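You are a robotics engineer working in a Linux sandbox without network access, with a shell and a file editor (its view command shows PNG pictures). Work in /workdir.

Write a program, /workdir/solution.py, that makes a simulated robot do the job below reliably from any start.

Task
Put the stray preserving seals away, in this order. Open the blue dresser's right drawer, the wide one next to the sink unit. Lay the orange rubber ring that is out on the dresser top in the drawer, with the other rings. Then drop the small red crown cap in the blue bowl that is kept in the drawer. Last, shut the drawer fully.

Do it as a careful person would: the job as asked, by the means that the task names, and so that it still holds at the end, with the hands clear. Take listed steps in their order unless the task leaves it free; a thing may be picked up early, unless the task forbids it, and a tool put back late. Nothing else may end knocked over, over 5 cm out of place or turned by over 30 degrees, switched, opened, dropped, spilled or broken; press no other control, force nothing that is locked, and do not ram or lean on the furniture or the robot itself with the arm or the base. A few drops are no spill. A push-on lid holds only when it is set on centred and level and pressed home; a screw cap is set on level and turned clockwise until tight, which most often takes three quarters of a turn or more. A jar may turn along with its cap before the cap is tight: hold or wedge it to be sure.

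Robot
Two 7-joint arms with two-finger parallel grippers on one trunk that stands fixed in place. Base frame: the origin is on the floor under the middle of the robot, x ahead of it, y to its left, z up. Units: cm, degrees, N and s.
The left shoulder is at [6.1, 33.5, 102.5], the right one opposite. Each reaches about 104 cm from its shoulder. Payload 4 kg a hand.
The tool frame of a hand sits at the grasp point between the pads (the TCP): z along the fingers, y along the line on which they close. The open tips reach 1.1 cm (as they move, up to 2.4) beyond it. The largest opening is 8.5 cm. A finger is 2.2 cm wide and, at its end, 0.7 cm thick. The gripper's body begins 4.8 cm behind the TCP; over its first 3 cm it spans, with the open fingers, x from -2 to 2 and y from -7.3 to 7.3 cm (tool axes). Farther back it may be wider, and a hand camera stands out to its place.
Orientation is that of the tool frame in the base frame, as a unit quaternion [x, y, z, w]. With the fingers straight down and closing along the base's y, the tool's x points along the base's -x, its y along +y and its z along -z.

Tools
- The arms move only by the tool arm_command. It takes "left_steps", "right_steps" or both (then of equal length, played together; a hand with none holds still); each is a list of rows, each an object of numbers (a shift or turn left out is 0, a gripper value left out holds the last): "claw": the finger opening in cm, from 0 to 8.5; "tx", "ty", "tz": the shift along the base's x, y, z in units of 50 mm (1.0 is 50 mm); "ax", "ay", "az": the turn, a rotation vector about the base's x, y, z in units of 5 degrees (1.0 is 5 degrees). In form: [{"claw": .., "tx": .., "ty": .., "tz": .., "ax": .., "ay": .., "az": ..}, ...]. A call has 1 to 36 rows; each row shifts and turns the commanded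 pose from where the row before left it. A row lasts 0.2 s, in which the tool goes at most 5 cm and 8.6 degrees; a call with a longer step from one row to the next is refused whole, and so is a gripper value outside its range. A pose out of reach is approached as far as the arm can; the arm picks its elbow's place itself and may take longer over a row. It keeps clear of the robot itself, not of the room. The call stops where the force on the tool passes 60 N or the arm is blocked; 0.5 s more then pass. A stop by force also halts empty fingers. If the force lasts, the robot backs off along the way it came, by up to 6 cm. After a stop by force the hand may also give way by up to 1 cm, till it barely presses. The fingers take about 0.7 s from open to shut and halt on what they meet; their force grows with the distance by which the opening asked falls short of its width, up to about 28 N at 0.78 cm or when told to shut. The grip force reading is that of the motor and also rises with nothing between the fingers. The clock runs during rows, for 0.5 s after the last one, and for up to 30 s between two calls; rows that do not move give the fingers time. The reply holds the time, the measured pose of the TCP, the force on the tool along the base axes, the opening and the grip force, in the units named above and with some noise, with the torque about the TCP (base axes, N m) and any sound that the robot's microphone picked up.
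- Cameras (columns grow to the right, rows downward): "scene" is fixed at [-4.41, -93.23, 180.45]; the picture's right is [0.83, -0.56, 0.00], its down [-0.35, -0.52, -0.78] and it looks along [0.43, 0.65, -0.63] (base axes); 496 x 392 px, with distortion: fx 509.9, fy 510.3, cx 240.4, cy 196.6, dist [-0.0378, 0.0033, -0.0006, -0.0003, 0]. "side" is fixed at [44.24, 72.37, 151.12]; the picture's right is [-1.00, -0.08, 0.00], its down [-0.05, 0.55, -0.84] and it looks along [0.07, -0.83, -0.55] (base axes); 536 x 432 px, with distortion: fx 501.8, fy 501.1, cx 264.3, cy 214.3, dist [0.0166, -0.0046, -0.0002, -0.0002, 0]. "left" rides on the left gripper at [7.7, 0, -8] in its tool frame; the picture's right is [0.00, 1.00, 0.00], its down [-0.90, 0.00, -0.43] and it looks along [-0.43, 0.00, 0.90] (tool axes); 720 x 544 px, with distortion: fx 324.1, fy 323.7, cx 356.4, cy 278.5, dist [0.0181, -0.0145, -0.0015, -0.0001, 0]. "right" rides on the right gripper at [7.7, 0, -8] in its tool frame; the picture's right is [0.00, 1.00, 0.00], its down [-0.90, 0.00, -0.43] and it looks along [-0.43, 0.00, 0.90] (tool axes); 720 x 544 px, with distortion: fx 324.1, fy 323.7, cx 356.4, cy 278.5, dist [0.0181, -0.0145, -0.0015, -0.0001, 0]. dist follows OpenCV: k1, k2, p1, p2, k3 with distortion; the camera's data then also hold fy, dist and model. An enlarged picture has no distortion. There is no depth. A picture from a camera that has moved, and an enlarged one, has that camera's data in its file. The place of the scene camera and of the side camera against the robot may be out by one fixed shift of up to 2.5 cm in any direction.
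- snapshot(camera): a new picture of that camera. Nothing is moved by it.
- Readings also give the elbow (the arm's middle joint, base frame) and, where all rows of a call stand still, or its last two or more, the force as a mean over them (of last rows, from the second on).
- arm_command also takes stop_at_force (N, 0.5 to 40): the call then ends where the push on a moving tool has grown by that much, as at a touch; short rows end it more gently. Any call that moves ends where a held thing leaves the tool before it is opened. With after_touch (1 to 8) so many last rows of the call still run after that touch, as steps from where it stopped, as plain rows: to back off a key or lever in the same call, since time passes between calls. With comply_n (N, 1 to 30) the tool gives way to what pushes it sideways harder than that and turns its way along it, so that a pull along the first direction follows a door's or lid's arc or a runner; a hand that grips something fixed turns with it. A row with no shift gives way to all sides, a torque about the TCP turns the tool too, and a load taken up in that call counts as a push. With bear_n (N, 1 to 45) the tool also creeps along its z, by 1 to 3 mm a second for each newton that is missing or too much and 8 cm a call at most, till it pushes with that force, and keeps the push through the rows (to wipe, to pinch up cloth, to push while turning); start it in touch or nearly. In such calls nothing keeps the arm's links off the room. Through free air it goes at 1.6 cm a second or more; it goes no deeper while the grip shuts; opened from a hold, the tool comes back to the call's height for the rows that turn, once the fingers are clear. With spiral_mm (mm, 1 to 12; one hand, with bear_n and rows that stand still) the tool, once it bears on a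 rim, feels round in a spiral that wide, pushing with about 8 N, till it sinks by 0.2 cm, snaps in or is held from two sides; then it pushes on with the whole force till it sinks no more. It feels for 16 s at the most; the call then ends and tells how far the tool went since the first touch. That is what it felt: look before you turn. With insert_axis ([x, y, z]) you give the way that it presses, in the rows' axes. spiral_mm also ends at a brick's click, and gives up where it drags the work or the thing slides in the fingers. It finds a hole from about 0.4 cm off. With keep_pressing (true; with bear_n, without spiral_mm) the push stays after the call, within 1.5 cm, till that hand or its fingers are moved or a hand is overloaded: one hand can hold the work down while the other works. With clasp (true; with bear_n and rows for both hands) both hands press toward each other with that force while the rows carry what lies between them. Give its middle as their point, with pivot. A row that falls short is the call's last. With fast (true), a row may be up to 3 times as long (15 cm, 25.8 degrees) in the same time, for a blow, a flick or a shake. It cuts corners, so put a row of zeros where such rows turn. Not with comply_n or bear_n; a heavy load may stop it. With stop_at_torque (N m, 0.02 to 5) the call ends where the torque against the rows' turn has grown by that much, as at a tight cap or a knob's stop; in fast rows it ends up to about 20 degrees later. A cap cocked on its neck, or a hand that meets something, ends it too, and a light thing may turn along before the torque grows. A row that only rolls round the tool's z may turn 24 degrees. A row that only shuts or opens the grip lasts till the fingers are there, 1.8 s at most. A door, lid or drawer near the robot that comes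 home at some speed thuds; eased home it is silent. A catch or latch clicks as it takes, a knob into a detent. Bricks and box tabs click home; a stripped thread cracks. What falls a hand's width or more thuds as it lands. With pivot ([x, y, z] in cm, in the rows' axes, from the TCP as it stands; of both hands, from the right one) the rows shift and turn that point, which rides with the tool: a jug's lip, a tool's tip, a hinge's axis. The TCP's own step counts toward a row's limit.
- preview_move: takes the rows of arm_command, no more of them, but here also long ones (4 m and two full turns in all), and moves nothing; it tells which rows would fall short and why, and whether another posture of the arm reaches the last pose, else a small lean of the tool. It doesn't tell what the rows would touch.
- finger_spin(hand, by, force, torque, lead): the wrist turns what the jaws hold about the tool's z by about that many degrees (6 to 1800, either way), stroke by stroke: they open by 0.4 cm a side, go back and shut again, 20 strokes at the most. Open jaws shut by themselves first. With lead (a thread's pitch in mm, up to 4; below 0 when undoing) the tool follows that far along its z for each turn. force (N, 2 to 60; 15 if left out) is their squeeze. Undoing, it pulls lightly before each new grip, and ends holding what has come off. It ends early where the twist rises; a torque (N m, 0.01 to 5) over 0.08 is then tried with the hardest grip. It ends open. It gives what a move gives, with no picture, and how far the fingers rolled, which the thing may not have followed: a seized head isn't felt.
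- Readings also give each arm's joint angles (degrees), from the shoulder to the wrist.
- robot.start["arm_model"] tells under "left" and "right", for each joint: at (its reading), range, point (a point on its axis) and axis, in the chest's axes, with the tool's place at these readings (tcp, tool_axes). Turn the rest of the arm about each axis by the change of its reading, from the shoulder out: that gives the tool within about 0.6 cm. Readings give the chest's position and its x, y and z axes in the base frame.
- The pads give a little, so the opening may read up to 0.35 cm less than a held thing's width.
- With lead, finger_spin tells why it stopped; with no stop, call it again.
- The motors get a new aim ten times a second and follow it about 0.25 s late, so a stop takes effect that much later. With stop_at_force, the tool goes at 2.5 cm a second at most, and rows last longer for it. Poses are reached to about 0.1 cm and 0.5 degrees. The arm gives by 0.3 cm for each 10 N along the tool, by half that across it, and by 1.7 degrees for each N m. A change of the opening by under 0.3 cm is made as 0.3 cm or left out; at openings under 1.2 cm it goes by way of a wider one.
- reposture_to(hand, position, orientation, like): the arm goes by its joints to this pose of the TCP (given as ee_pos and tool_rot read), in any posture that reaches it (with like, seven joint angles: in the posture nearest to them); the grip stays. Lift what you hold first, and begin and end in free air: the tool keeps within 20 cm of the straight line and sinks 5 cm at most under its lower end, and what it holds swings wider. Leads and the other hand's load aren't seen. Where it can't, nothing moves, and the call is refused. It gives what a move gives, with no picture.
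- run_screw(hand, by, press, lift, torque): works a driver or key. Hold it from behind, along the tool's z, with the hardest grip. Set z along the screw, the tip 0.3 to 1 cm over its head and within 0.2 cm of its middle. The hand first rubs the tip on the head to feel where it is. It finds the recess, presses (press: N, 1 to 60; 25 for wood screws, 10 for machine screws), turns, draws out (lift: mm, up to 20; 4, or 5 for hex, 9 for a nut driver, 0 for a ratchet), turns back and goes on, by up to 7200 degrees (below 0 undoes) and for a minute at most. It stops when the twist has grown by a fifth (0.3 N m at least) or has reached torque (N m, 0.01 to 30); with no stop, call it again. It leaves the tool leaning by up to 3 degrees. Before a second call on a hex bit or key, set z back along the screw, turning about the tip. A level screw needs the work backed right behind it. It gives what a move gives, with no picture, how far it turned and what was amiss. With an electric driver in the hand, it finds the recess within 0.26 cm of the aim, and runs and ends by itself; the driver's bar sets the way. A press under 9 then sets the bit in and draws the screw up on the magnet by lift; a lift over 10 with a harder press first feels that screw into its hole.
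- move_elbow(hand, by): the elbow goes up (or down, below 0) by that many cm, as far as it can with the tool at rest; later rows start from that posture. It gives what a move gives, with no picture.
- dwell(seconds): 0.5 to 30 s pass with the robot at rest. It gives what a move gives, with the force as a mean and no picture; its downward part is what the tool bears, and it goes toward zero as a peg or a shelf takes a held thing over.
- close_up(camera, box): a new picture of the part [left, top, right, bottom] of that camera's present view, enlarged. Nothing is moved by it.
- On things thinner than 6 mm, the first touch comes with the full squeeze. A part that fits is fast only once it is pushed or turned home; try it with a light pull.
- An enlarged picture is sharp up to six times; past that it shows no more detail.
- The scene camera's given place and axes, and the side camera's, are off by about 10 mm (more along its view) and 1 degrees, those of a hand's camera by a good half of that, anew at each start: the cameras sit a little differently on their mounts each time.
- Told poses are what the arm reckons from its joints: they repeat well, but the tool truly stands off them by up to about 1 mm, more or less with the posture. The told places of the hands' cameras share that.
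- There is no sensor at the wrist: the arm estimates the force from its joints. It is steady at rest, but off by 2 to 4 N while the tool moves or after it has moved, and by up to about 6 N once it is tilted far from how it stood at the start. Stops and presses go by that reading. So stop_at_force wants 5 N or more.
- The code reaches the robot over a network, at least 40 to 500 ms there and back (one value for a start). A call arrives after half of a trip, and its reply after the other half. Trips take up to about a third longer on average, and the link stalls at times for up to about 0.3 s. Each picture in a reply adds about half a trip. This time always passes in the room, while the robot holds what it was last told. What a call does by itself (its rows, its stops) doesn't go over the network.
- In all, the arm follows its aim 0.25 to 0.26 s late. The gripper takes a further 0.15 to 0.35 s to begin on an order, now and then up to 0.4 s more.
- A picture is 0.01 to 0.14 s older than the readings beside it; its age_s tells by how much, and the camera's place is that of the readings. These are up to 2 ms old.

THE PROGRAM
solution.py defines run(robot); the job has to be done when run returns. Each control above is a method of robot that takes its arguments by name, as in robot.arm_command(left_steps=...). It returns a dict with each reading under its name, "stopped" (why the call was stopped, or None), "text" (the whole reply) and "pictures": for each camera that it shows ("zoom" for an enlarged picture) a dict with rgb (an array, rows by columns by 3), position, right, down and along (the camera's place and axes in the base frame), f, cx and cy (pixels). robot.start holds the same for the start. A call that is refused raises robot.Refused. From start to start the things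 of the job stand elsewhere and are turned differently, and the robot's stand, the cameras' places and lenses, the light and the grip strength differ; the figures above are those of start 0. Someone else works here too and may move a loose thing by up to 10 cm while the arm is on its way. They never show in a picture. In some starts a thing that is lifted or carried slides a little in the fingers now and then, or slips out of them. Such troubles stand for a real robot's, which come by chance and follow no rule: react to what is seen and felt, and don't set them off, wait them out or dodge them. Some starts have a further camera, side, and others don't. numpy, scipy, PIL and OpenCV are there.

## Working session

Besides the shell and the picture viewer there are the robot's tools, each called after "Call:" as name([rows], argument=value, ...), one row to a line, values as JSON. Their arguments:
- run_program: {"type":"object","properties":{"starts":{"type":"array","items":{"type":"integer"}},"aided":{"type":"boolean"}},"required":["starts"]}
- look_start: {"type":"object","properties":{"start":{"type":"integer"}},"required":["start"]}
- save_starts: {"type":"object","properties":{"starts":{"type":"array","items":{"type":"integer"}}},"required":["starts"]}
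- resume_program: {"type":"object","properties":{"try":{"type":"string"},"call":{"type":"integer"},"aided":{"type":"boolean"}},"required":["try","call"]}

Start 0 reads:
time: 0.0
left_ee_pos: [43.52, 14.74, 114.27]
left_tool_rot: [0.001, 1.0, 0.001, 0.001]
left_wrist_force: [0.0, 0.0, 0.0]
left_wrist_torque: [0.0, 0.0, 0.0]
left_opening: 8.51
left_gripper_force: 0.0
left_joint angles: [8.5, 15.9, -24.9, 71.6, 6.8, 93.9, 148.1]
left_elbow: [17.3, 31.9, 142.99]
right_ee_pos: [33.93, -16.31, 117.72]
right_tool_rot: [0.002, 1.0, 0.0, 0.0]
right_wrist_force: [0.0, 0.0, 0.0]
right_wrist_torque: [0.0, 0.0, 0.0]
right_opening: 8.51
right_gripper_force: 0.0
right_joint angles: [22.1, 2.1, -9.0, 80.3, 0.3, 97.6, 148.8]
right_elbow: [7.61, -33.0, 144.51]
chest position: [0.01, -0.01, 102.49]
chest axes: [[1.0, -0.0004, 0.0], [0.0004, 1.0, 0.0], [0.0, 0.0, 1.0]]
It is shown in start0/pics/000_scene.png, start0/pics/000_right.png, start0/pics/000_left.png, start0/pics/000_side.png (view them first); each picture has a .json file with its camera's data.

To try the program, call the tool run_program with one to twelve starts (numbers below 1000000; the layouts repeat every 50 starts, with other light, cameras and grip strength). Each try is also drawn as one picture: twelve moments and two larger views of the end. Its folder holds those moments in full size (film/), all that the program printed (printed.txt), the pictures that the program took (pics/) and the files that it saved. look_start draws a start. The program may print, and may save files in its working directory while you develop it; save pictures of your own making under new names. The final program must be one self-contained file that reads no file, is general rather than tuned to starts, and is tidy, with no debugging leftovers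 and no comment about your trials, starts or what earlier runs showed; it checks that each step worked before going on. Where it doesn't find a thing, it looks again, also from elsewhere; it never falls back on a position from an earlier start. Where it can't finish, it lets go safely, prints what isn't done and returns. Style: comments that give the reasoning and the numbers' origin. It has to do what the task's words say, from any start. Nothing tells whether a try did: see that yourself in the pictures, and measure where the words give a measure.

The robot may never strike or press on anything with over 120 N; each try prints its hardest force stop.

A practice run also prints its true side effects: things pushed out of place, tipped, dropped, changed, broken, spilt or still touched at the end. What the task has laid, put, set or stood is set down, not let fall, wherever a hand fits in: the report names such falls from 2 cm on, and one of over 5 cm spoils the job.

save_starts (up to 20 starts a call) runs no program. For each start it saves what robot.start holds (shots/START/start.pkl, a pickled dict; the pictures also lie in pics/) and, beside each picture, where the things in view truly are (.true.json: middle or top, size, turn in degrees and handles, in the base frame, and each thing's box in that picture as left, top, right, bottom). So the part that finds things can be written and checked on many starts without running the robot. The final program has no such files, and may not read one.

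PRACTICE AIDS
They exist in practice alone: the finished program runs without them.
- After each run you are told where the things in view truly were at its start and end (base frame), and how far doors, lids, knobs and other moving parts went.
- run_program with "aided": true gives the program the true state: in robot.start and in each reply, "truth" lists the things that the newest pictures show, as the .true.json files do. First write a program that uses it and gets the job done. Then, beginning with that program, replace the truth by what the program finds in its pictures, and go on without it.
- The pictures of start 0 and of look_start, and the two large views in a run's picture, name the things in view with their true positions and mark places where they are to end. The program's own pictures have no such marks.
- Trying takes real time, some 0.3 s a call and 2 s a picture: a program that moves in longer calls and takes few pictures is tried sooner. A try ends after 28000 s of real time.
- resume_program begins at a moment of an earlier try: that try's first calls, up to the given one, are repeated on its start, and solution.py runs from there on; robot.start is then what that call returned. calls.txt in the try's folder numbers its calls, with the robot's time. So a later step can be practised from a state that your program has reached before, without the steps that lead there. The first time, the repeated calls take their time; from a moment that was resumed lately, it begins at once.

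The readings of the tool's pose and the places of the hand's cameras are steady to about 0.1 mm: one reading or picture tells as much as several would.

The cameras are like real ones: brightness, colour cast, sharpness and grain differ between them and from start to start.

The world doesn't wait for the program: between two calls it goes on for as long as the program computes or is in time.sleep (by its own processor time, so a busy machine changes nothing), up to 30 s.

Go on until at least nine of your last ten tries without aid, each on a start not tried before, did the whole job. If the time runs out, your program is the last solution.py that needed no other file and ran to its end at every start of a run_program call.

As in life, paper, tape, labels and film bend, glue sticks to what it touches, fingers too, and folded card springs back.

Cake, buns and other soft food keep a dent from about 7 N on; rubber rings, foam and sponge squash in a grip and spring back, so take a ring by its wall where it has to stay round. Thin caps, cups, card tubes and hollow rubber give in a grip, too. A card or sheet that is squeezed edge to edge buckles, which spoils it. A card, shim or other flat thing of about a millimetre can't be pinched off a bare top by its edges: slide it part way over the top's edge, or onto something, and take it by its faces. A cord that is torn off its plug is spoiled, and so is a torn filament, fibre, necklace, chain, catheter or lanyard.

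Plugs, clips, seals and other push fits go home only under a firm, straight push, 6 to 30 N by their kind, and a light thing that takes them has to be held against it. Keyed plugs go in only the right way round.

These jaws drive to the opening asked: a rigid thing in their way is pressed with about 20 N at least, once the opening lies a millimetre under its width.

```bash
cd /workdir; ls -laR . | head -50; cat start0/pics/*.json; nproc; python3 -c "import cv2, numpy, scipy; print(cv2.__version__, numpy.__version__, scipy.__version__)"; python3 --version
```

```text
.:
total 16
drwxr-xr-x  4 agent agent 4096 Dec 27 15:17 .
drwxr-xr-x 22 root  root  4096 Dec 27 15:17 ..
drwxr-xr-x  2 agent agent 4096 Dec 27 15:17 pics
drwxr-xr-x  3 agent agent 4096 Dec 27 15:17 start0

./pics:
total 8
drwxr-xr-x 2 agent agent 4096 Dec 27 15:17 .
drwxr-xr-x 4 agent agent 4096 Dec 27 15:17 ..

./start0:
total 12
drwxr-xr-x 3 agent agent 4096 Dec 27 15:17 .
drwxr-xr-x 4 agent agent 4096 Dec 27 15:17 ..
drwxr-xr-x 2 agent agent 4096 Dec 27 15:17 pics

./start0/pics:
total 1604
drwxr-xr-x 2 agent agent   4096 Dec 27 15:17 .
drwxr-xr-x 3 agent agent   4096 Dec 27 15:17 ..
-rw-r--r-- 1 agent agent    274 Jan  1  1970 000_left.json
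-rw-r--r-- 1 agent agent 482549 Jan  1  1970 000_left.png
-rw-r--r-- 1 agent agent    272 Jan  1  1970 000_right.json
-rw-r--r-- 1 agent agent 439993 Jan  1  1970 000_right.png
-rw-r--r-- 1 agent agent    277 Jan  1  1970 000_scene.json
-rw-r--r-- 1 agent agent 317694 Jan  1  1970 000_scene.png
-rw-r--r-- 1 agent agent    275 Jan  1  1970 000_side.json
-rw-r--r-- 1 agent agent 368952 Jan  1  1970 000_side.png
{"position": [35.84, 14.78, 122.13], "right": [0.0033, 1.0, 0.0012], "down": [0.9022, -0.0035, 0.4312], "along": [0.4312, -0.0002, -0.9022], "f": 324.1, "cx": 356.4, "cy": 278.5, "fy": 323.7, "dist": [0.0181, -0.0145, -0.0015, -0.0001, 0], "model": "radial", "age_s": 0.032}{"position": [26.26, -16.27, 125.67], "right": [0.0036, 1.0, 0.0], "down": [0.9024, -0.0033, 0.4309], "along": [0.4309, -0.0015, -0.9024], "f": 324.1, "cx": 356.4, "cy": 278.5, "fy": 323.7, "dist": [0.0181, -0.0145, -0.0015, -0.0001, 0], "model": "radial", "age_s": 0.037}{"position": [-4.41, -93.23, 180.45], "right": [0.8306, -0.5569, 0.0], "down": [-0.3494, -0.5211, -0.7787], "along": [0.4337, 0.6467, -0.6274], "f": 509.9, "cx": 240.4, "cy": 196.6, "fy": 510.3, "dist": [-0.0378, 0.0033, -0.0006, -0.0003, 0], "model": "radial", "age_s": 0.028}{"position": [44.24, 72.37, 151.12], "right": [-0.9965, -0.0831, 0.0], "down": [-0.0456, 0.547, -0.8359], "along": [0.0695, -0.833, -0.5489], "f": 501.8, "cx": 264.3, "cy": 214.3, "fy": 501.1, "dist": [0.0166, -0.0046, -0.0002, -0.0002, 0], "model": "radial", "age_s": 0.024}2
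4.12.0 2.3.5 1.16.1
Python 3.13.15
```

View /workdir/start0/pics/000_scene.png

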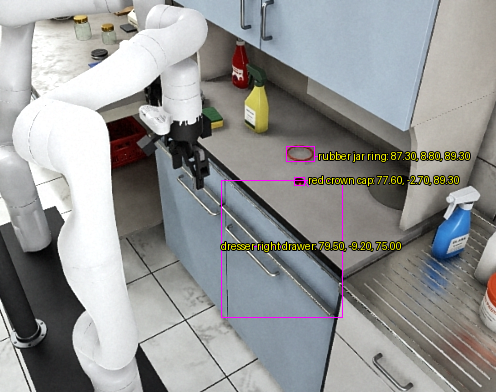

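View /workdir/start0/pics/000_right.png

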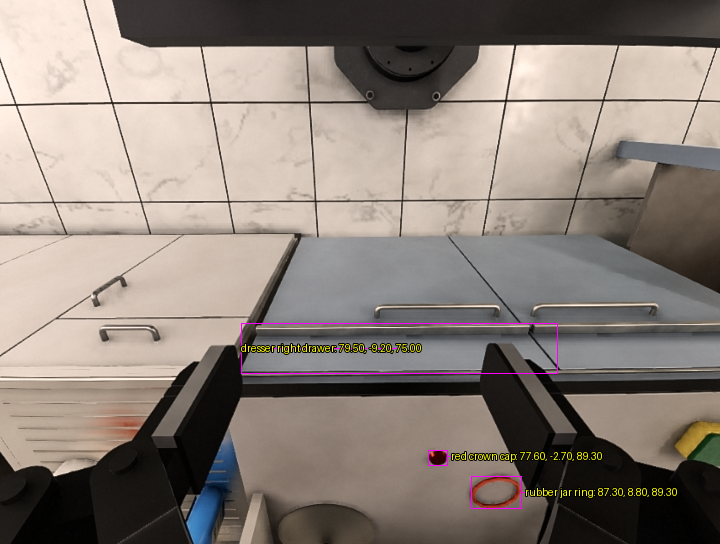

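View /workdir/start0/pics/000_left.png

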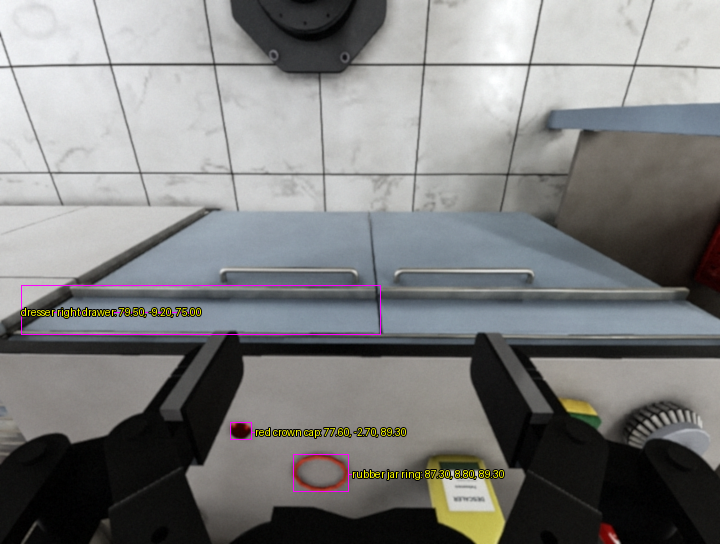

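View /workdir/start0/pics/000_side.png

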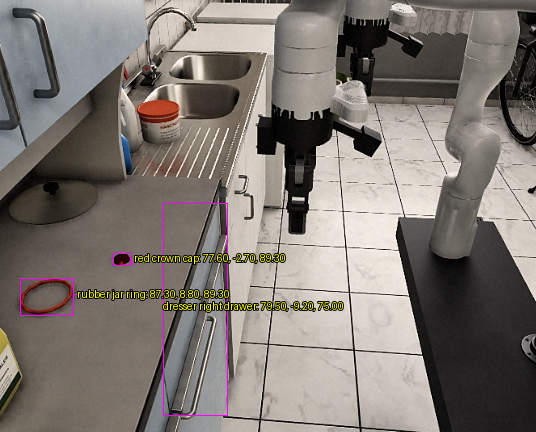

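Call:
save_starts(starts=[0,1,2,3,4,5,6,7,8,9,10,11,12,13,14,15,16,17,18,19])

```text
shots/0: start.pkl, pics/000_scene.true.json, pics/000_right.true.json, pics/000_left.true.json, pics/000_side.true.json
shots/1: start.pkl, pics/000_scene.true.json, pics/000_right.true.json, pics/000_left.true.json, pics/000_side.true.json
shots/2: start.pkl, pics/000_scene.true.json, pics/000_right.true.json, pics/000_left.true.json, pics/000_side.true.json
shots/3: start.pkl, pics/000_scene.true.json, pics/000_right.true.json, pics/000_left.true.json, pics/000_side.true.json
shots/4: start.pkl, pics/000_scene.true.json, pics/000_right.true.json, pics/000_left.true.json, pics/000_side.true.json
shots/5: start.pkl, pics/000_scene.true.json, pics/000_right.true.json, pics/000_left.true.json, pics/000_side.true.json
shots/6: start.pkl, pics/000_scene.true.json, pics/000_right.true.json, pics/000_left.true.json, pics/000_side.true.json
shots/7: start.pkl, pics/000_scene.true.json, pics/000_right.true.json, pics/000_left.true.json, pics/000_side.true.json
shots/8: start.pkl, pics/000_scene.true.json, pics/000_right.true.json, pics/000_left.true.json, pics/000_side.true.json
shots/9: start.pkl, pics/000_scene.true.json, pics/000_right.true.json, pics/000_left.true.json, pics/000_side.true.json
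shots/10: start.pkl, pics/000_scene.true.json, pics/000_right.true.json, pics/000_left.true.json, pics/000_side.true.json
shots/11: start.pkl, pics/000_scene.true.json, pics/000_right.true.json, pics/000_left.true.json, pics/000_side.true.json
shots/12: start.pkl, pics/000_scene.true.json, pics/000_right.true.json, pics/000_left.true.json, pics/000_side.true.json
shots/13: start.pkl, pics/000_scene.true.json, pics/000_right.true.json, pics/000_left.true.json, pics/000_side.true.json
shots/14: start.pkl, pics/000_scene.true.json, pics/000_right.true.json, pics/000_left.true.json, pics/000_side.true.json
shots/15: start.pkl, pics/000_scene.true.json, pics/000_right.true.json, pics/000_left.true.json, pics/000_side.true.json
shots/16: start.pkl, pics/000_scene.true.json, pics/000_right.true.json, pics/000_left.true.json, pics/000_side.true.json
shots/17: start.pkl, pics/000_scene.true.json, pics/000_right.true.json, pics/000_left.true.json, pics/000_side.true.json
shots/18: start.pkl, pics/000_scene.true.json, pics/000_right.true.json, pics/000_left.true.json, pics/000_side.true.json
shots/19: start.pkl, pics/000_scene.true.json, pics/000_right.true.json, pics/000_left.true.json, pics/000_side.true.json
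```

```bash
cd /workdir; ls shots/0 shots/0/pics; cat shots/0/pics/000_scene.true.json; echo; cat shots/0/pics/000_right.true.json; echo; python3 -c "
import pickle, pprint, numpy as np
d=pickle.load(open('shots/0/start.pkl','rb'))
for k,v in d.items():
    if k=='pictures':
        for c,p in v.items():
            print(c,{kk:(vv.shape if kk=='rgb' else vv) for kk,vv in p.items()})
    else:
        print(k); pprint.pprint(v,width=200)
"
```

```text
shots/0:
pics
start.pkl

shots/0/pics:
000_left.json
000_left.png
000_left.true.json
000_right.json
000_right.png
000_right.true.json
000_scene.json
000_scene.png
000_scene.true.json
000_side.json
000_side.png
000_side.true.json
{"time_s": 0.0, "things": [{"name": "dresser right drawer", "centre": [79.5, -9.2, 75.0], "handles": [[63.0, -9.2, 71.8]], "moves": "slides", "axis": [-1.0, 0.0, 0.0], "now": 0.0, "shut_open": [0.0, 32.2], "box": [221, 180, 342, 317]}, {"name": "rubber jar ring", "centre": [87.3, 8.8, 89.3], "size": [9.3, 9.3, 0.8], "yaw": 66.0, "tilt": 0, "foot_top_z": [88.9, 89.7], "box": [286, 146, 314, 161]}, {"name": "red crown cap", "centre": [77.6, -2.7, 89.3], "size": [3.1, 3.1, 0.6], "yaw": -135.0, "tilt": 0, "foot_top_z": [89.0, 89.6], "box": [294, 177, 304, 185]}]}
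{"time_s": 0.0, "things": [{"name": "dresser right drawer", "centre": [79.5, -9.2, 75.0], "handles": [[63.0, -9.2, 71.8]], "moves": "slides", "axis": [-1.0, 0.0, 0.0], "now": 0.0, "shut_open": [0.0, 32.2], "box": [241, 323, 557, 373]}, {"name": "rubber jar ring", "centre": [87.3, 8.8, 89.3], "size": [9.3, 9.3, 0.8], "yaw": 66.0, "tilt": 0, "foot_top_z": [88.9, 89.7], "box": [471, 476, 521, 508]}, {"name": "red crown cap", "centre": [77.6, -2.7, 89.3], "size": [3.1, 3.1, 0.6], "yaw": -135.0, "tilt": 0, "foot_top_z": [89.0, 89.6], "box": [428, 450, 447, 465]}]}
stopped
None
text
('time: 0.0\n'
 'left_ee_pos: [43.52, 14.74, 114.27]\n'
 'left_tool_rot: [0.001, 1.0, 0.001, 0.001]\n'
 'left_wrist_force: [0.0, 0.0, 0.0]\n'
 'left_wrist_torque: [0.0, 0.0, 0.0]\n'
 'left_opening: 8.51\n'
 'left_gripper_force: 0.0\n'
 'left_joint angles: [8.5, 15.9, -24.9, 71.6, 6.8, 93.9, 148.1]\n'
 'left_elbow: [17.3, 31.9, 142.99]\n'
 'right_ee_pos: [33.93, -16.31, 117.72]\n'
 'right_tool_rot: [0.002, 1.0, 0.0, 0.0]\n'
 'right_wrist_force: [0.0, 0.0, 0.0]\n'
 'right_wrist_torque: [0.0, 0.0, 0.0]\n'
 'right_opening: 8.51\n'
 'right_gripper_force: 0.0\n'
 'right_joint angles: [22.1, 2.1, -9.0, 80.3, 0.3, 97.6, 148.8]\n'
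 'right_elbow: [7.61, -33.0, 144.51]\n'
 'chest position: [0.01, -0.01, 102.49]\n'
 'chest axes: [[1.0, -0.0004, 0.0], [0.0004, 1.0, 0.0], [0.0, 0.0, 1.0]]')
time
0.0
left_ee_pos
[43.52, 14.74, 114.27]
left_tool_rot
[0.001, 1.0, 0.001, 0.001]
left_wrist_force
[0.0, 0.0, 0.0]
left_wrist_torque
[0.0, 0.0, 0.0]
left_opening
8.51
left_gripper_force
0.0
left_joint angles
[8.5, 15.9, -24.9, 71.6, 6.8, 93.9, 148.1]
left_elbow
[17.3, 31.9, 142.99]
right_ee_pos
[33.93, -16.31, 117.72]
right_tool_rot
[0.002, 1.0, 0.0, 0.0]
right_wrist_force
[0.0, 0.0, 0.0]
right_wrist_torque
[0.0, 0.0, 0.0]
right_opening
8.51
right_gripper_force
0.0
right_joint angles
[22.1, 2.1, -9.0, 80.3, 0.3, 97.6, 148.8]
right_elbow
[7.61, -33.0, 144.51]
chest position
[0.01, -0.01, 102.49]
chest axes
[[1.0, -0.0004, 0.0], [0.0004, 1.0, 0.0], [0.0, 0.0, 1.0]]
scene {'position': array([ -4.41, -93.23, 180.45]), 'right': array([ 0.8306, -0.5569,  0.    ]), 'down': array([-0.3494, -0.5211, -0.7787]), 'along': array([ 0.4337,  0.6467, -0.6274]), 'f': 509.9, 'cx': 240.4, 'cy': 196.6, 'fy': 510.3, 'dist': array([-0.0378,  0.0033, -0.0006, -0.0003,  0.    ]), 'model': 'radial', 'age_s': 0.028, 'rgb': (392, 496, 3)}
right {'position': array([ 26.26, -16.27, 125.67]), 'right': array([0.0036, 1.    , 0.    ]), 'down': array([ 0.9024, -0.0033,  0.4309]), 'along': array([ 0.4309, -0.0015, -0.9024]), 'f': 324.1, 'cx': 356.4, 'cy': 278.5, 'fy': 323.7, 'dist': array([ 0.0181, -0.0145, -0.0015, -0.0001,  0.    ]), 'model': 'radial', 'age_s': 0.037, 'rgb': (544, 720, 3)}
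left {'position': array([ 35.84,  14.78, 122.13]), 'right': array([0.0033, 1.    , 0.0012]), 'down': array([ 0.9022, -0.0035,  0.4312]), 'along': array([ 4.312e-01, -2.000e-04, -9.022e-01]), 'f': 324.1, 'cx': 356.4, 'cy': 278.5, 'fy': 323.7, 'dist': array([ 0.0181, -0.0145, -0.0015, -0.0001,  0.    ]), 'model': 'radial', 'age_s': 0.032, 'rgb': (544, 720, 3)}
side {'position': array([ 44.24,  72.37, 151.12]), 'right': array([-0.9965, -0.0831,  0.    ]), 'down': array([-0.0456,  0.547 , -0.8359]), 'along': array([ 0.0695, -0.833 , -0.5489]), 'f': 501.8, 'cx': 264.3, 'cy': 214.3, 'fy': 501.1, 'dist': array([ 0.0166, -0.0046, -0.0002, -0.0002,  0.    ]), 'model': 'radial', 'age_s': 0.024, 'rgb': (432, 536, 3)}
arm_model
{'left': {'at': [8.49, 15.93, -24.89, 71.59, 6.77, 93.86, 148.05],
          'axis': [[0.0, 0.0, -1.0], [0.1476, 0.9891, 0.0], [0.2715, -0.0405, 0.9616], [0.5341, 0.8375, -0.1155], [0.8454, -0.5299, 0.0675], [0.5309, 0.8474, 0.0021], [0.0013, 0.0016, -1.0]],
          'point': [[6.0, 33.0, -12.84], [6.08, 33.53, 0.0], [11.88, 33.31, 20.23], [17.25, 31.92, 40.53], [34.54, 20.35, 42.01], [43.48, 14.72, 42.73], [43.49, 14.73, 25.98]],
          'range': [[-175.0, 175.0], [-126.0, 126.0], [-175.0, 175.0], [2.0, 145.0], [-175.0, 175.0], [-117.0, 117.0], [-175.0, 175.0]],
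          'slides': [False, False, False, False, False, False, False],
          'tcp': [43.51, 14.75, 11.78],
          'tool_axes': [[-1.0, 0.0022, -0.0013], [0.0022, 1.0, 0.0016], [0.0013, 0.0016, -1.0]]},
 'right': {'at': [22.13, 2.15, -8.99, 80.29, 0.34, 97.56, 148.78],
           'axis': [[0.0, 0.0, 1.0], [-0.3767, 0.9263, 0.0], [-0.0347, -0.0141, -0.9993], [-0.5168, 0.8561, 0.0059], [-0.849, -0.5116, -0.132], [-0.5161, 0.8565, -0.0001], [-0.0005, -0.0002, 1.0]],
           'point': [[6.0, -33.0, -12.84], [6.2, -33.5, 0.0], [7.17, -33.79, 21.02], [7.57, -32.95, 42.05], [24.94, -21.74, 44.81], [33.93, -16.31, 46.2], [33.92, -16.29, 29.46]],
           'range': [[-175.0, 175.0], [-126.0, 126.0], [-175.0, 175.0], [2.0, 145.0], [-175.0, 175.0], [-117.0, 117.0], [-175.0, 175.0]],
           'slides': [False, False, False, False, False, False, False],
           'tcp': [33.93, -16.29, 15.25],
           'tool_axes': [[-1.0, 0.0026, -0.0005], [0.0026, 1.0, 0.0002], [0.0005, 0.0002, -1.0]]}}
```

```bash
cd /workdir; cat > tab.py <<'E'
import pickle, json, glob, sys, os
for s in sorted(int(x) for x in os.listdir('shots')):
    d=pickle.load(open(f'shots/{s}/start.pkl','rb'))
    th={}
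    vis={}
    for f in glob.glob(f'shots/{s}/pics/*.true.json'):
        for t in json.load(open(f))['things']:
            th[t['name']]=t
            vis.setdefault(t['name'],[]).append(f.split('_')[1][:2])
    print(s, list(d['pictures']), d['left_ee_pos'], d['right_ee_pos'], d['chest position'])
    for n,t in th.items():
        print('    ',n,{k:v for k,v in t.items() if k not in('name','box','moves')},vis[n])
E
python3 tab.py
```

```text
0 ['scene', 'right', 'left', 'side'] [43.52, 14.74, 114.27] [33.93, -16.31, 117.72] [0.01, -0.01, 102.49]
     dresser right drawer {'centre': [79.5, -9.2, 75.0], 'handles': [[63.0, -9.2, 71.8]], 'axis': [-1.0, 0.0, 0.0], 'now': 0.0, 'shut_open': [0.0, 32.2]} ['si', 'sc', 'ri', 'le']
     rubber jar ring {'centre': [87.3, 8.8, 89.3], 'size': [9.3, 9.3, 0.8], 'yaw': 66.0, 'tilt': 0, 'foot_top_z': [88.9, 89.7]} ['si', 'sc', 'ri', 'le']
     red crown cap {'centre': [77.6, -2.7, 89.3], 'size': [3.1, 3.1, 0.6], 'yaw': -135.0, 'tilt': 0, 'foot_top_z': [89.0, 89.6]} ['si', 'sc', 'ri', 'le']
1 ['scene', 'right', 'left', 'side'] [32.4, 49.33, 109.99] [37.14, 6.09, 116.38] [-0.0, 0.0, 102.48]
     dresser right drawer {'centre': [62.7, 56.9, 75.0], 'handles': [[51.0, 45.2, 71.8]], 'axis': [-0.71, -0.71, 0.0], 'now': 0.0, 'shut_open': [0.0, 32.2]} ['si', 'sc', 'ri', 'le']
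     rubber jar ring {'centre': [44.1, 59.7, 89.3], 'size': [9.3, 9.3, 0.8], 'yaw': 160.0, 'tilt': 0, 'foot_top_z': [88.9, 89.7]} ['si', 'sc', 'ri', 'le']
     red crown cap {'centre': [57.3, 72.6, 89.3], 'size': [3.1, 3.1, 0.6], 'yaw': -7.0, 'tilt': 0, 'foot_top_z': [89.0, 89.6]} ['si', 'sc', 'ri', 'le']
     descaler spray {'centre': [38.4, 88.8, 100.0], 'size': [5.2, 9.9, 22.0], 'yaw': -135.0, 'tilt': 0, 'foot_top_z': [89.0, 111.0]} ['si', 'sc', 'ri', 'le']
     descaler spray trigger {'centre': [36.3, 91.0, 106.2], 'handles': [[36.0, 91.3, 105.0]], 'axis': [-0.71, -0.71, 0.0], 'pivot': [36.6, 90.7, 108.6], 'now': -0.0, 'shut_open': [0.0, 22.0]} ['si', 'sc', 'ri', 'le']
2 ['scene', 'right', 'left', 'side'] [42.56, 17.43, 115.1] [43.25, -15.53, 111.57] [-0.01, 0.03, 102.46]
     dresser right drawer {'centre': [89.5, 0.8, 75.0], 'handles': [[73.0, 0.8, 71.8]], 'axis': [-1.0, 0.0, 0.0], 'now': 0.0, 'shut_open': [0.0, 32.2]} ['si', 'sc', 'ri', 'le']
     rubber jar ring {'centre': [93.6, 24.0, 89.3], 'size': [9.3, 9.3, 0.8], 'yaw': 122.0, 'tilt': 0, 'foot_top_z': [88.9, 89.7]} ['si', 'sc', 'ri', 'le']
     red crown cap {'centre': [93.0, 0.6, 89.3], 'size': [3.1, 3.1, 0.6], 'yaw': 155.0, 'tilt': 0, 'foot_top_z': [89.0, 89.6]} ['si', 'sc', 'ri', 'le']
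3 ['scene', 'right', 'left', 'side'] [35.48, 12.69, 115.09] [41.74, -19.26, 107.77] [-0.0, -0.01, 102.48]
     dresser right drawer {'centre': [78.1, -20.3, 75.0], 'handles': [[66.4, -8.6, 71.8]], 'axis': [-0.71, 0.71, 0.0], 'now': 0.0, 'shut_open': [0.0, 32.2]} ['si', 'sc', 'ri', 'le']
     rubber jar ring {'centre': [83.1, -9.3, 89.3], 'size': [9.3, 9.3, 0.8], 'yaw': 11.0, 'tilt': 0, 'foot_top_z': [88.9, 89.7]} ['si', 'sc', 'ri', 'le']
     red crown cap {'centre': [69.6, -13.7, 89.3], 'size': [3.1, 3.1, 0.6], 'yaw': 25.0, 'tilt': 0, 'foot_top_z': [89.0, 89.6]} ['si', 'sc', 'ri', 'le']
     glass cleaner trigger {'centre': [60.5, -52.5, 101.6], 'handles': [[60.2, -52.1, 100.4]], 'axis': [-0.82, -0.57, 0.0], 'pivot': [60.7, -52.9, 104.0], 'now': -0.0, 'shut_open': [0.0, 22.0]} ['si', 'sc', 'ri', 'le']
     glass cleaner {'centre': [62.2, -55.0, 96.1], 'size': [5.2, 9.9, 20.5], 'yaw': -145.0, 'tilt': 0, 'foot_top_z': [85.9, 106.4]} ['si', 'sc', 'ri', 'le']
4 ['scene', 'right', 'left', 'side'] [36.42, 9.25, 117.56] [40.24, -22.35, 113.97] [-0.01, -0.02, 102.47]
     dresser right drawer {'centre': [74.5, -14.1, 75.0], 'handles': [[58.0, -14.1, 71.8]], 'axis': [-1.0, 0.0, 0.0], 'now': 0.0, 'shut_open': [0.0, 32.2]} ['si', 'sc', 'ri', 'le']
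     rubber jar ring {'centre': [67.8, 21.7, 89.3], 'size': [9.3, 9.3, 0.8], 'yaw': 167.0, 'tilt': 0, 'foot_top_z': [88.9, 89.7]} ['si', 'sc', 'ri', 'le']
     red crown cap {'centre': [64.9, -10.0, 89.3], 'size': [3.1, 3.1, 0.6], 'yaw': -155.0, 'tilt': 0, 'foot_top_z': [89.0, 89.6]} ['si', 'sc', 'ri', 'le']
5 ['scene', 'right', 'left', 'side'] [34.69, 14.45, 117.37] [42.41, -17.61, 111.0] [-0.0, -0.02, 102.48]
     dresser right drawer {'centre': [79.5, -9.1, 75.0], 'handles': [[63.0, -9.1, 71.8]], 'axis': [-1.0, 0.0, 0.0], 'now': 0.0, 'shut_open': [0.0, 32.2]} ['si', 'sc', 'ri', 'le']
     rubber jar ring {'centre': [71.3, 20.3, 89.3], 'size': [9.3, 9.3, 0.8], 'yaw': -134.0, 'tilt': 0, 'foot_top_z': [88.9, 89.7]} ['si', 'sc', 'ri', 'le']
     red crown cap {'centre': [78.1, 2.3, 89.3], 'size': [3.1, 3.1, 0.6], 'yaw': -152.0, 'tilt': 0, 'foot_top_z': [89.0, 89.6]} ['si', 'sc', 'ri', 'le']
6 ['scene', 'right', 'left', 'side'] [45.92, 2.29, 114.7] [44.4, -43.11, 112.93] [0.01, 0.02, 102.46]
     dresser right drawer {'centre': [84.5, -24.1, 75.0], 'handles': [[68.0, -24.1, 71.8]], 'axis': [-1.0, 0.0, 0.0], 'now': 0.0, 'shut_open': [0.0, 32.2]} ['si', 'sc', 'ri', 'le']
     rubber jar ring {'centre': [77.7, -9.6, 89.3], 'size': [9.3, 9.3, 0.8], 'yaw': 36.0, 'tilt': 0, 'foot_top_z': [88.9, 89.7]} ['si', 'sc', 'ri', 'le']
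     red crown cap {'centre': [96.7, -10.8, 89.3], 'size': [3.1, 3.1, 0.6], 'yaw': 50.0, 'tilt': 0, 'foot_top_z': [89.0, 89.6]} ['si', 'sc', 'ri', 'le']
7 ['scene', 'right', 'left', 'side'] [43.68, 14.47, 110.43] [40.69, -21.43, 110.04] [0.01, -0.01, 102.49]
     dresser right drawer {'centre': [79.5, -4.2, 75.0], 'handles': [[63.0, -4.2, 71.8]], 'axis': [-1.0, 0.0, 0.0], 'now': 0.0, 'shut_open': [0.0, 32.2]} ['si', 'sc', 'ri', 'le']
     rubber jar ring {'centre': [68.7, 2.4, 89.3], 'size': [9.3, 9.3, 0.8], 'yaw': -8.0, 'tilt': 0, 'foot_top_z': [88.9, 89.7]} ['si', 'sc', 'ri', 'le']
     red crown cap {'centre': [81.5, 5.7, 89.3], 'size': [3.1, 3.1, 0.6], 'yaw': 58.0, 'tilt': 0, 'foot_top_z': [89.0, 89.6]} ['si', 'sc', 'ri', 'le']
8 ['scene', 'right', 'left', 'side'] [42.87, 16.62, 109.22] [35.57, -12.27, 117.22] [0.02, -0.01, 102.49]
     dresser right drawer {'centre': [84.5, 0.8, 75.0], 'handles': [[68.0, 0.8, 71.8]], 'axis': [-1.0, 0.0, 0.0], 'now': 0.0, 'shut_open': [0.0, 32.2]} ['si', 'sc', 'ri', 'le']
     rubber jar ring {'centre': [73.9, 25.3, 89.3], 'size': [9.3, 9.3, 0.8], 'yaw': 89.0, 'tilt': 0, 'foot_top_z': [88.9, 89.7]} ['si', 'sc', 'ri', 'le']
     red crown cap {'centre': [82.2, 8.9, 89.3], 'size': [3.1, 3.1, 0.6], 'yaw': -153.0, 'tilt': 0, 'foot_top_z': [89.0, 89.6]} ['si', 'sc', 'ri', 'le']
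9 ['scene', 'right', 'left', 'side'] [42.11, 18.41, 115.7] [35.6, -12.17, 117.02] [0.01, -0.01, 102.49]
     dresser right drawer {'centre': [84.5, -4.2, 75.0], 'handles': [[68.0, -4.2, 71.8]], 'axis': [-1.0, 0.0, 0.0], 'now': 0.0, 'shut_open': [0.0, 32.2]} ['si', 'sc', 'ri', 'le']
     rubber jar ring {'centre': [90.6, 3.4, 89.3], 'size': [9.3, 9.3, 0.8], 'yaw': -174.0, 'tilt': 0, 'foot_top_z': [88.9, 89.7]} ['si', 'sc', 'ri', 'le']
     red crown cap {'centre': [72.2, 23.1, 89.3], 'size': [3.1, 3.1, 0.6], 'yaw': 70.0, 'tilt': 0, 'foot_top_z': [89.0, 89.6]} ['si', 'sc', 'ri', 'le']
10 ['scene', 'right', 'left', 'side'] [44.27, 12.51, 112.97] [39.93, -22.76, 116.9] [0.01, 0.0, 102.48]
     dresser right drawer {'centre': [84.5, -14.1, 75.0], 'handles': [[68.0, -14.1, 71.8]], 'axis': [-1.0, 0.0, 0.0], 'now': 0.0, 'shut_open': [0.0, 32.2]} ['si', 'sc', 'ri', 'le']
     rubber jar ring {'centre': [95.0, 9.0, 89.3], 'size': [9.3, 9.3, 0.8], 'yaw': 102.0, 'tilt': 0, 'foot_top_z': [88.9, 89.7]} ['si', 'sc', 'ri', 'le']
     red crown cap {'centre': [80.6, -2.5, 89.3], 'size': [3.1, 3.1, 0.6], 'yaw': -46.0, 'tilt': 0, 'foot_top_z': [89.0, 89.6]} ['si', 'sc', 'ri', 'le']
11 ['scene', 'right', 'left', 'side'] [41.13, 20.57, 115.85] [44.11, -13.08, 109.2] [0.02, 0.0, 102.48]
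     dresser right drawer {'centre': [89.5, -4.2, 75.0], 'handles': [[73.0, -4.2, 71.8]], 'axis': [-1.0, 0.0, 0.0], 'now': 0.0, 'shut_open': [0.0, 32.2]} ['si', 'sc', 'ri', 'le']
     rubber jar ring {'centre': [82.1, 25.4, 89.3], 'size': [9.3, 9.3, 0.8], 'yaw': -83.0, 'tilt': 0, 'foot_top_z': [88.9, 89.7]} ['si', 'sc', 'ri', 'le']
     red crown cap {'centre': [94.8, 13.1, 89.3], 'size': [3.1, 3.1, 0.6], 'yaw': 86.0, 'tilt': 0, 'foot_top_z': [89.0, 89.6]} ['si', 'sc', 'ri', 'le']
12 ['scene', 'right', 'left', 'side'] [44.47, 11.84, 110.76] [41.55, -19.71, 114.94] [0.0, 0.0, 102.48]
     dresser right drawer {'centre': [84.5, -9.2, 75.0], 'handles': [[68.0, -9.2, 71.8]], 'axis': [-1.0, 0.0, 0.0], 'now': 0.0, 'shut_open': [0.0, 32.2]} ['si', 'sc', 'ri', 'le']
     rubber jar ring {'centre': [92.9, 15.9, 89.3], 'size': [9.3, 9.3, 0.8], 'yaw': -5.0, 'tilt': 0, 'foot_top_z': [88.9, 89.7]} ['si', 'sc', 'ri', 'le']
     red crown cap {'centre': [80.5, 4.6, 89.3], 'size': [3.1, 3.1, 0.6], 'yaw': -1.0, 'tilt': 0, 'foot_top_z': [89.0, 89.6]} ['si', 'sc', 'ri', 'le']
13 ['scene', 'right', 'left', 'side'] [42.19, 18.37, 115.71] [43.84, -13.95, 108.12] [0.01, -0.0, 102.48]
     dresser right drawer {'centre': [74.5, -4.2, 75.0], 'handles': [[58.0, -4.1, 71.8]], 'axis': [-1.0, 0.0, 0.0], 'now': 0.0, 'shut_open': [0.0, 32.2]} ['si', 'sc', 'ri', 'le']
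     rubber jar ring {'centre': [62.2, 25.1, 89.3], 'size': [9.3, 9.3, 0.8], 'yaw': -88.0, 'tilt': 0, 'foot_top_z': [88.9, 89.7]} ['si', 'sc', 'ri', 'le']
     red crown cap {'centre': [78.7, 10.6, 89.3], 'size': [3.1, 3.1, 0.6], 'yaw': 170.0, 'tilt': 0, 'foot_top_z': [89.0, 89.6]} ['si', 'sc', 'ri', 'le']
14 ['scene', 'right', 'left', 'side'] [35.82, 11.73, 117.81] [40.67, -21.44, 115.02] [-0.02, -0.0, 102.49]
     dresser right drawer {'centre': [79.5, -4.2, 75.0], 'handles': [[63.0, -4.2, 71.8]], 'axis': [-1.0, 0.0, 0.0], 'now': 0.0, 'shut_open': [0.0, 32.2]} ['si', 'sc', 'ri', 'le']
     rubber jar ring {'centre': [77.3, 6.4, 89.3], 'size': [9.3, 9.3, 0.8], 'yaw': 179.0, 'tilt': 0, 'foot_top_z': [88.9, 89.7]} ['si', 'sc', 'ri', 'le']
     red crown cap {'centre': [80.0, -5.0, 89.3], 'size': [3.1, 3.1, 0.6], 'yaw': 34.0, 'tilt': 0, 'foot_top_z': [89.0, 89.6]} ['si', 'sc', 'ri', 'le']
15 ['scene', 'right', 'left', 'side'] [44.83, 9.75, 113.07] [45.94, -29.05, 109.32] [0.01, 0.01, 102.47]
     dresser right drawer {'centre': [84.5, -9.2, 75.0], 'handles': [[68.0, -9.2, 71.8]], 'axis': [-1.0, 0.0, 0.0], 'now': 0.0, 'shut_open': [0.0, 32.2]} ['si', 'sc', 'ri', 'le']
     rubber jar ring {'centre': [79.2, -10.5, 89.3], 'size': [9.3, 9.3, 0.8], 'yaw': 23.0, 'tilt': 0, 'foot_top_z': [88.9, 89.7]} ['si', 'sc', 'ri', 'le']
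     red crown cap {'centre': [90.9, 7.3, 89.3], 'size': [3.1, 3.1, 0.6], 'yaw': -136.0, 'tilt': 0, 'foot_top_z': [89.0, 89.6]} ['si', 'sc', 'ri', 'le']
16 ['scene', 'right', 'left', 'side'] [40.82, 21.12, 116.3] [35.69, -11.96, 116.09] [-0.0, 0.0, 102.48]
     dresser right drawer {'centre': [69.5, 0.8, 75.0], 'handles': [[53.0, 0.9, 71.8]], 'axis': [-1.0, 0.0, 0.0], 'now': 0.0, 'shut_open': [0.0, 32.2]} ['si', 'sc', 'ri', 'le']
     rubber jar ring {'centre': [81.9, 27.4, 89.3], 'size': [9.3, 9.3, 0.8], 'yaw': 125.0, 'tilt': 0, 'foot_top_z': [88.9, 89.7]} ['si', 'sc', 'ri', 'le']
     red crown cap {'centre': [73.6, 7.2, 89.3], 'size': [3.1, 3.1, 0.6], 'yaw': -116.0, 'tilt': 0, 'foot_top_z': [89.0, 89.6]} ['si', 'sc', 'ri', 'le']
     descaler spray trigger {'centre': [75.0, 43.7, 106.2], 'handles': [[75.0, 44.1, 105.0]], 'axis': [-1.0, 0.0, 0.0], 'pivot': [75.0, 43.2, 108.6], 'now': -0.0, 'shut_open': [0.0, 22.0]} ['si', 'sc', 'ri', 'le']
     descaler spray {'centre': [75.0, 40.6, 100.0], 'size': [5.2, 9.9, 22.0], 'yaw': 180.0, 'tilt': 0, 'foot_top_z': [89.0, 111.0]} ['si', 'sc', 'ri', 'le']
17 ['scene', 'right', 'left', 'side'] [42.77, 16.94, 111.45] [34.99, -13.85, 117.64] [0.0, -0.0, 102.47]
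     dresser right drawer {'centre': [79.5, 0.8, 75.0], 'handles': [[63.0, 0.8, 71.8]], 'axis': [-1.0, 0.0, 0.0], 'now': 0.0, 'shut_open': [0.0, 32.2]} ['si', 'sc', 'ri', 'le']
     rubber jar ring {'centre': [88.5, 10.1, 89.3], 'size': [9.3, 9.3, 0.8], 'yaw': 97.0, 'tilt': 0, 'foot_top_z': [88.9, 89.7]} ['si', 'sc', 'ri', 'le']
     red crown cap {'centre': [74.9, 13.8, 89.3], 'size': [3.1, 3.1, 0.6], 'yaw': 1.0, 'tilt': 0, 'foot_top_z': [89.0, 89.6]} ['si', 'sc', 'ri', 'le']
18 ['scene', 'right', 'left', 'side'] [34.56, 14.85, 116.1] [43.34, -15.35, 111.83] [-0.0, -0.0, 102.48]
     dresser right drawer {'centre': [79.5, 0.8, 75.0], 'handles': [[63.0, 0.8, 71.8]], 'axis': [-1.0, 0.0, 0.0], 'now': 0.0, 'shut_open': [0.0, 32.2]} ['si', 'sc', 'ri', 'le']
     rubber jar ring {'centre': [68.2, 26.0, 89.3], 'size': [9.3, 9.3, 0.8], 'yaw': -102.0, 'tilt': 0, 'foot_top_z': [88.9, 89.7]} ['si', 'sc', 'ri', 'le']
     red crown cap {'centre': [87.2, 21.9, 89.3], 'size': [3.1, 3.1, 0.6], 'yaw': -65.0, 'tilt': 0, 'foot_top_z': [89.0, 89.6]} ['si', 'sc', 'ri', 'le']
19 ['scene', 'right', 'left', 'side'] [34.86, 14.17, 116.37] [35.62, -12.07, 116.61] [0.01, 0.0, 102.48]
     dresser right drawer {'centre': [84.5, -4.2, 75.0], 'handles': [[68.0, -4.2, 71.8]], 'axis': [-1.0, 0.0, 0.0], 'now': 0.0, 'shut_open': [0.0, 32.2]} ['si', 'sc', 'ri', 'le']
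     rubber jar ring {'centre': [92.8, 22.8, 89.3], 'size': [9.3, 9.3, 0.8], 'yaw': 125.0, 'tilt': 0, 'foot_top_z': [88.9, 89.7]} ['si', 'sc', 'ri', 'le']
     red crown cap {'centre': [78.0, 12.5, 89.3], 'size': [3.1, 3.1, 0.6], 'yaw': 15.0, 'tilt': 0, 'foot_top_z': [89.0, 89.6]} ['si', 'sc', 'ri', 'le']
```

```bash
cd /workdir; mkdir -p v; cat > mont.py <<'E'
import sys, cv2, numpy as np
def mont(files, out, cols, w=None, labels=None):
    ims=[cv2.imread(f) if isinstance(f,str) else f for f in files]
    w=w or ims[0].shape[1]
    h=int(w*ims[0].shape[0]/ims[0].shape[1])
    ims=[cv2.resize(i,(w,h),interpolation=cv2.INTER_AREA if i.shape[1]>w else cv2.INTER_CUBIC) for i in ims]
    for k,i in enumerate(ims):
        l=labels[k] if labels else (files[k][-28:] if isinstance(files[k],str) else str(k))
        cv2.putText(i,str(l),(4,14),0,0.45,(0,0,0),3);cv2.putText(i,str(l),(4,14),0,0.45,(0,255,255),1)
    while len(ims)%cols: ims.append(np.zeros_like(ims[0]))
    cv2.imwrite(out,np.vstack([np.hstack(ims[i:i+cols]) for i in range(0,len(ims),cols)]))
if __name__=='__main__':
    mont(sys.argv[4:],sys.argv[1],int(sys.argv[2]),int(sys.argv[3]))
E
python3 mont.py v/m1.png 4 480 shots/{1,2,3,4,5,6,7,8,9,10,11,12}/pics/000_scene.png; python3 mont.py v/m2.png 3 640 shots/{1,2,3,4,5,6,7,8,9}/pics/000_right.png
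```

```text
(no output)
```

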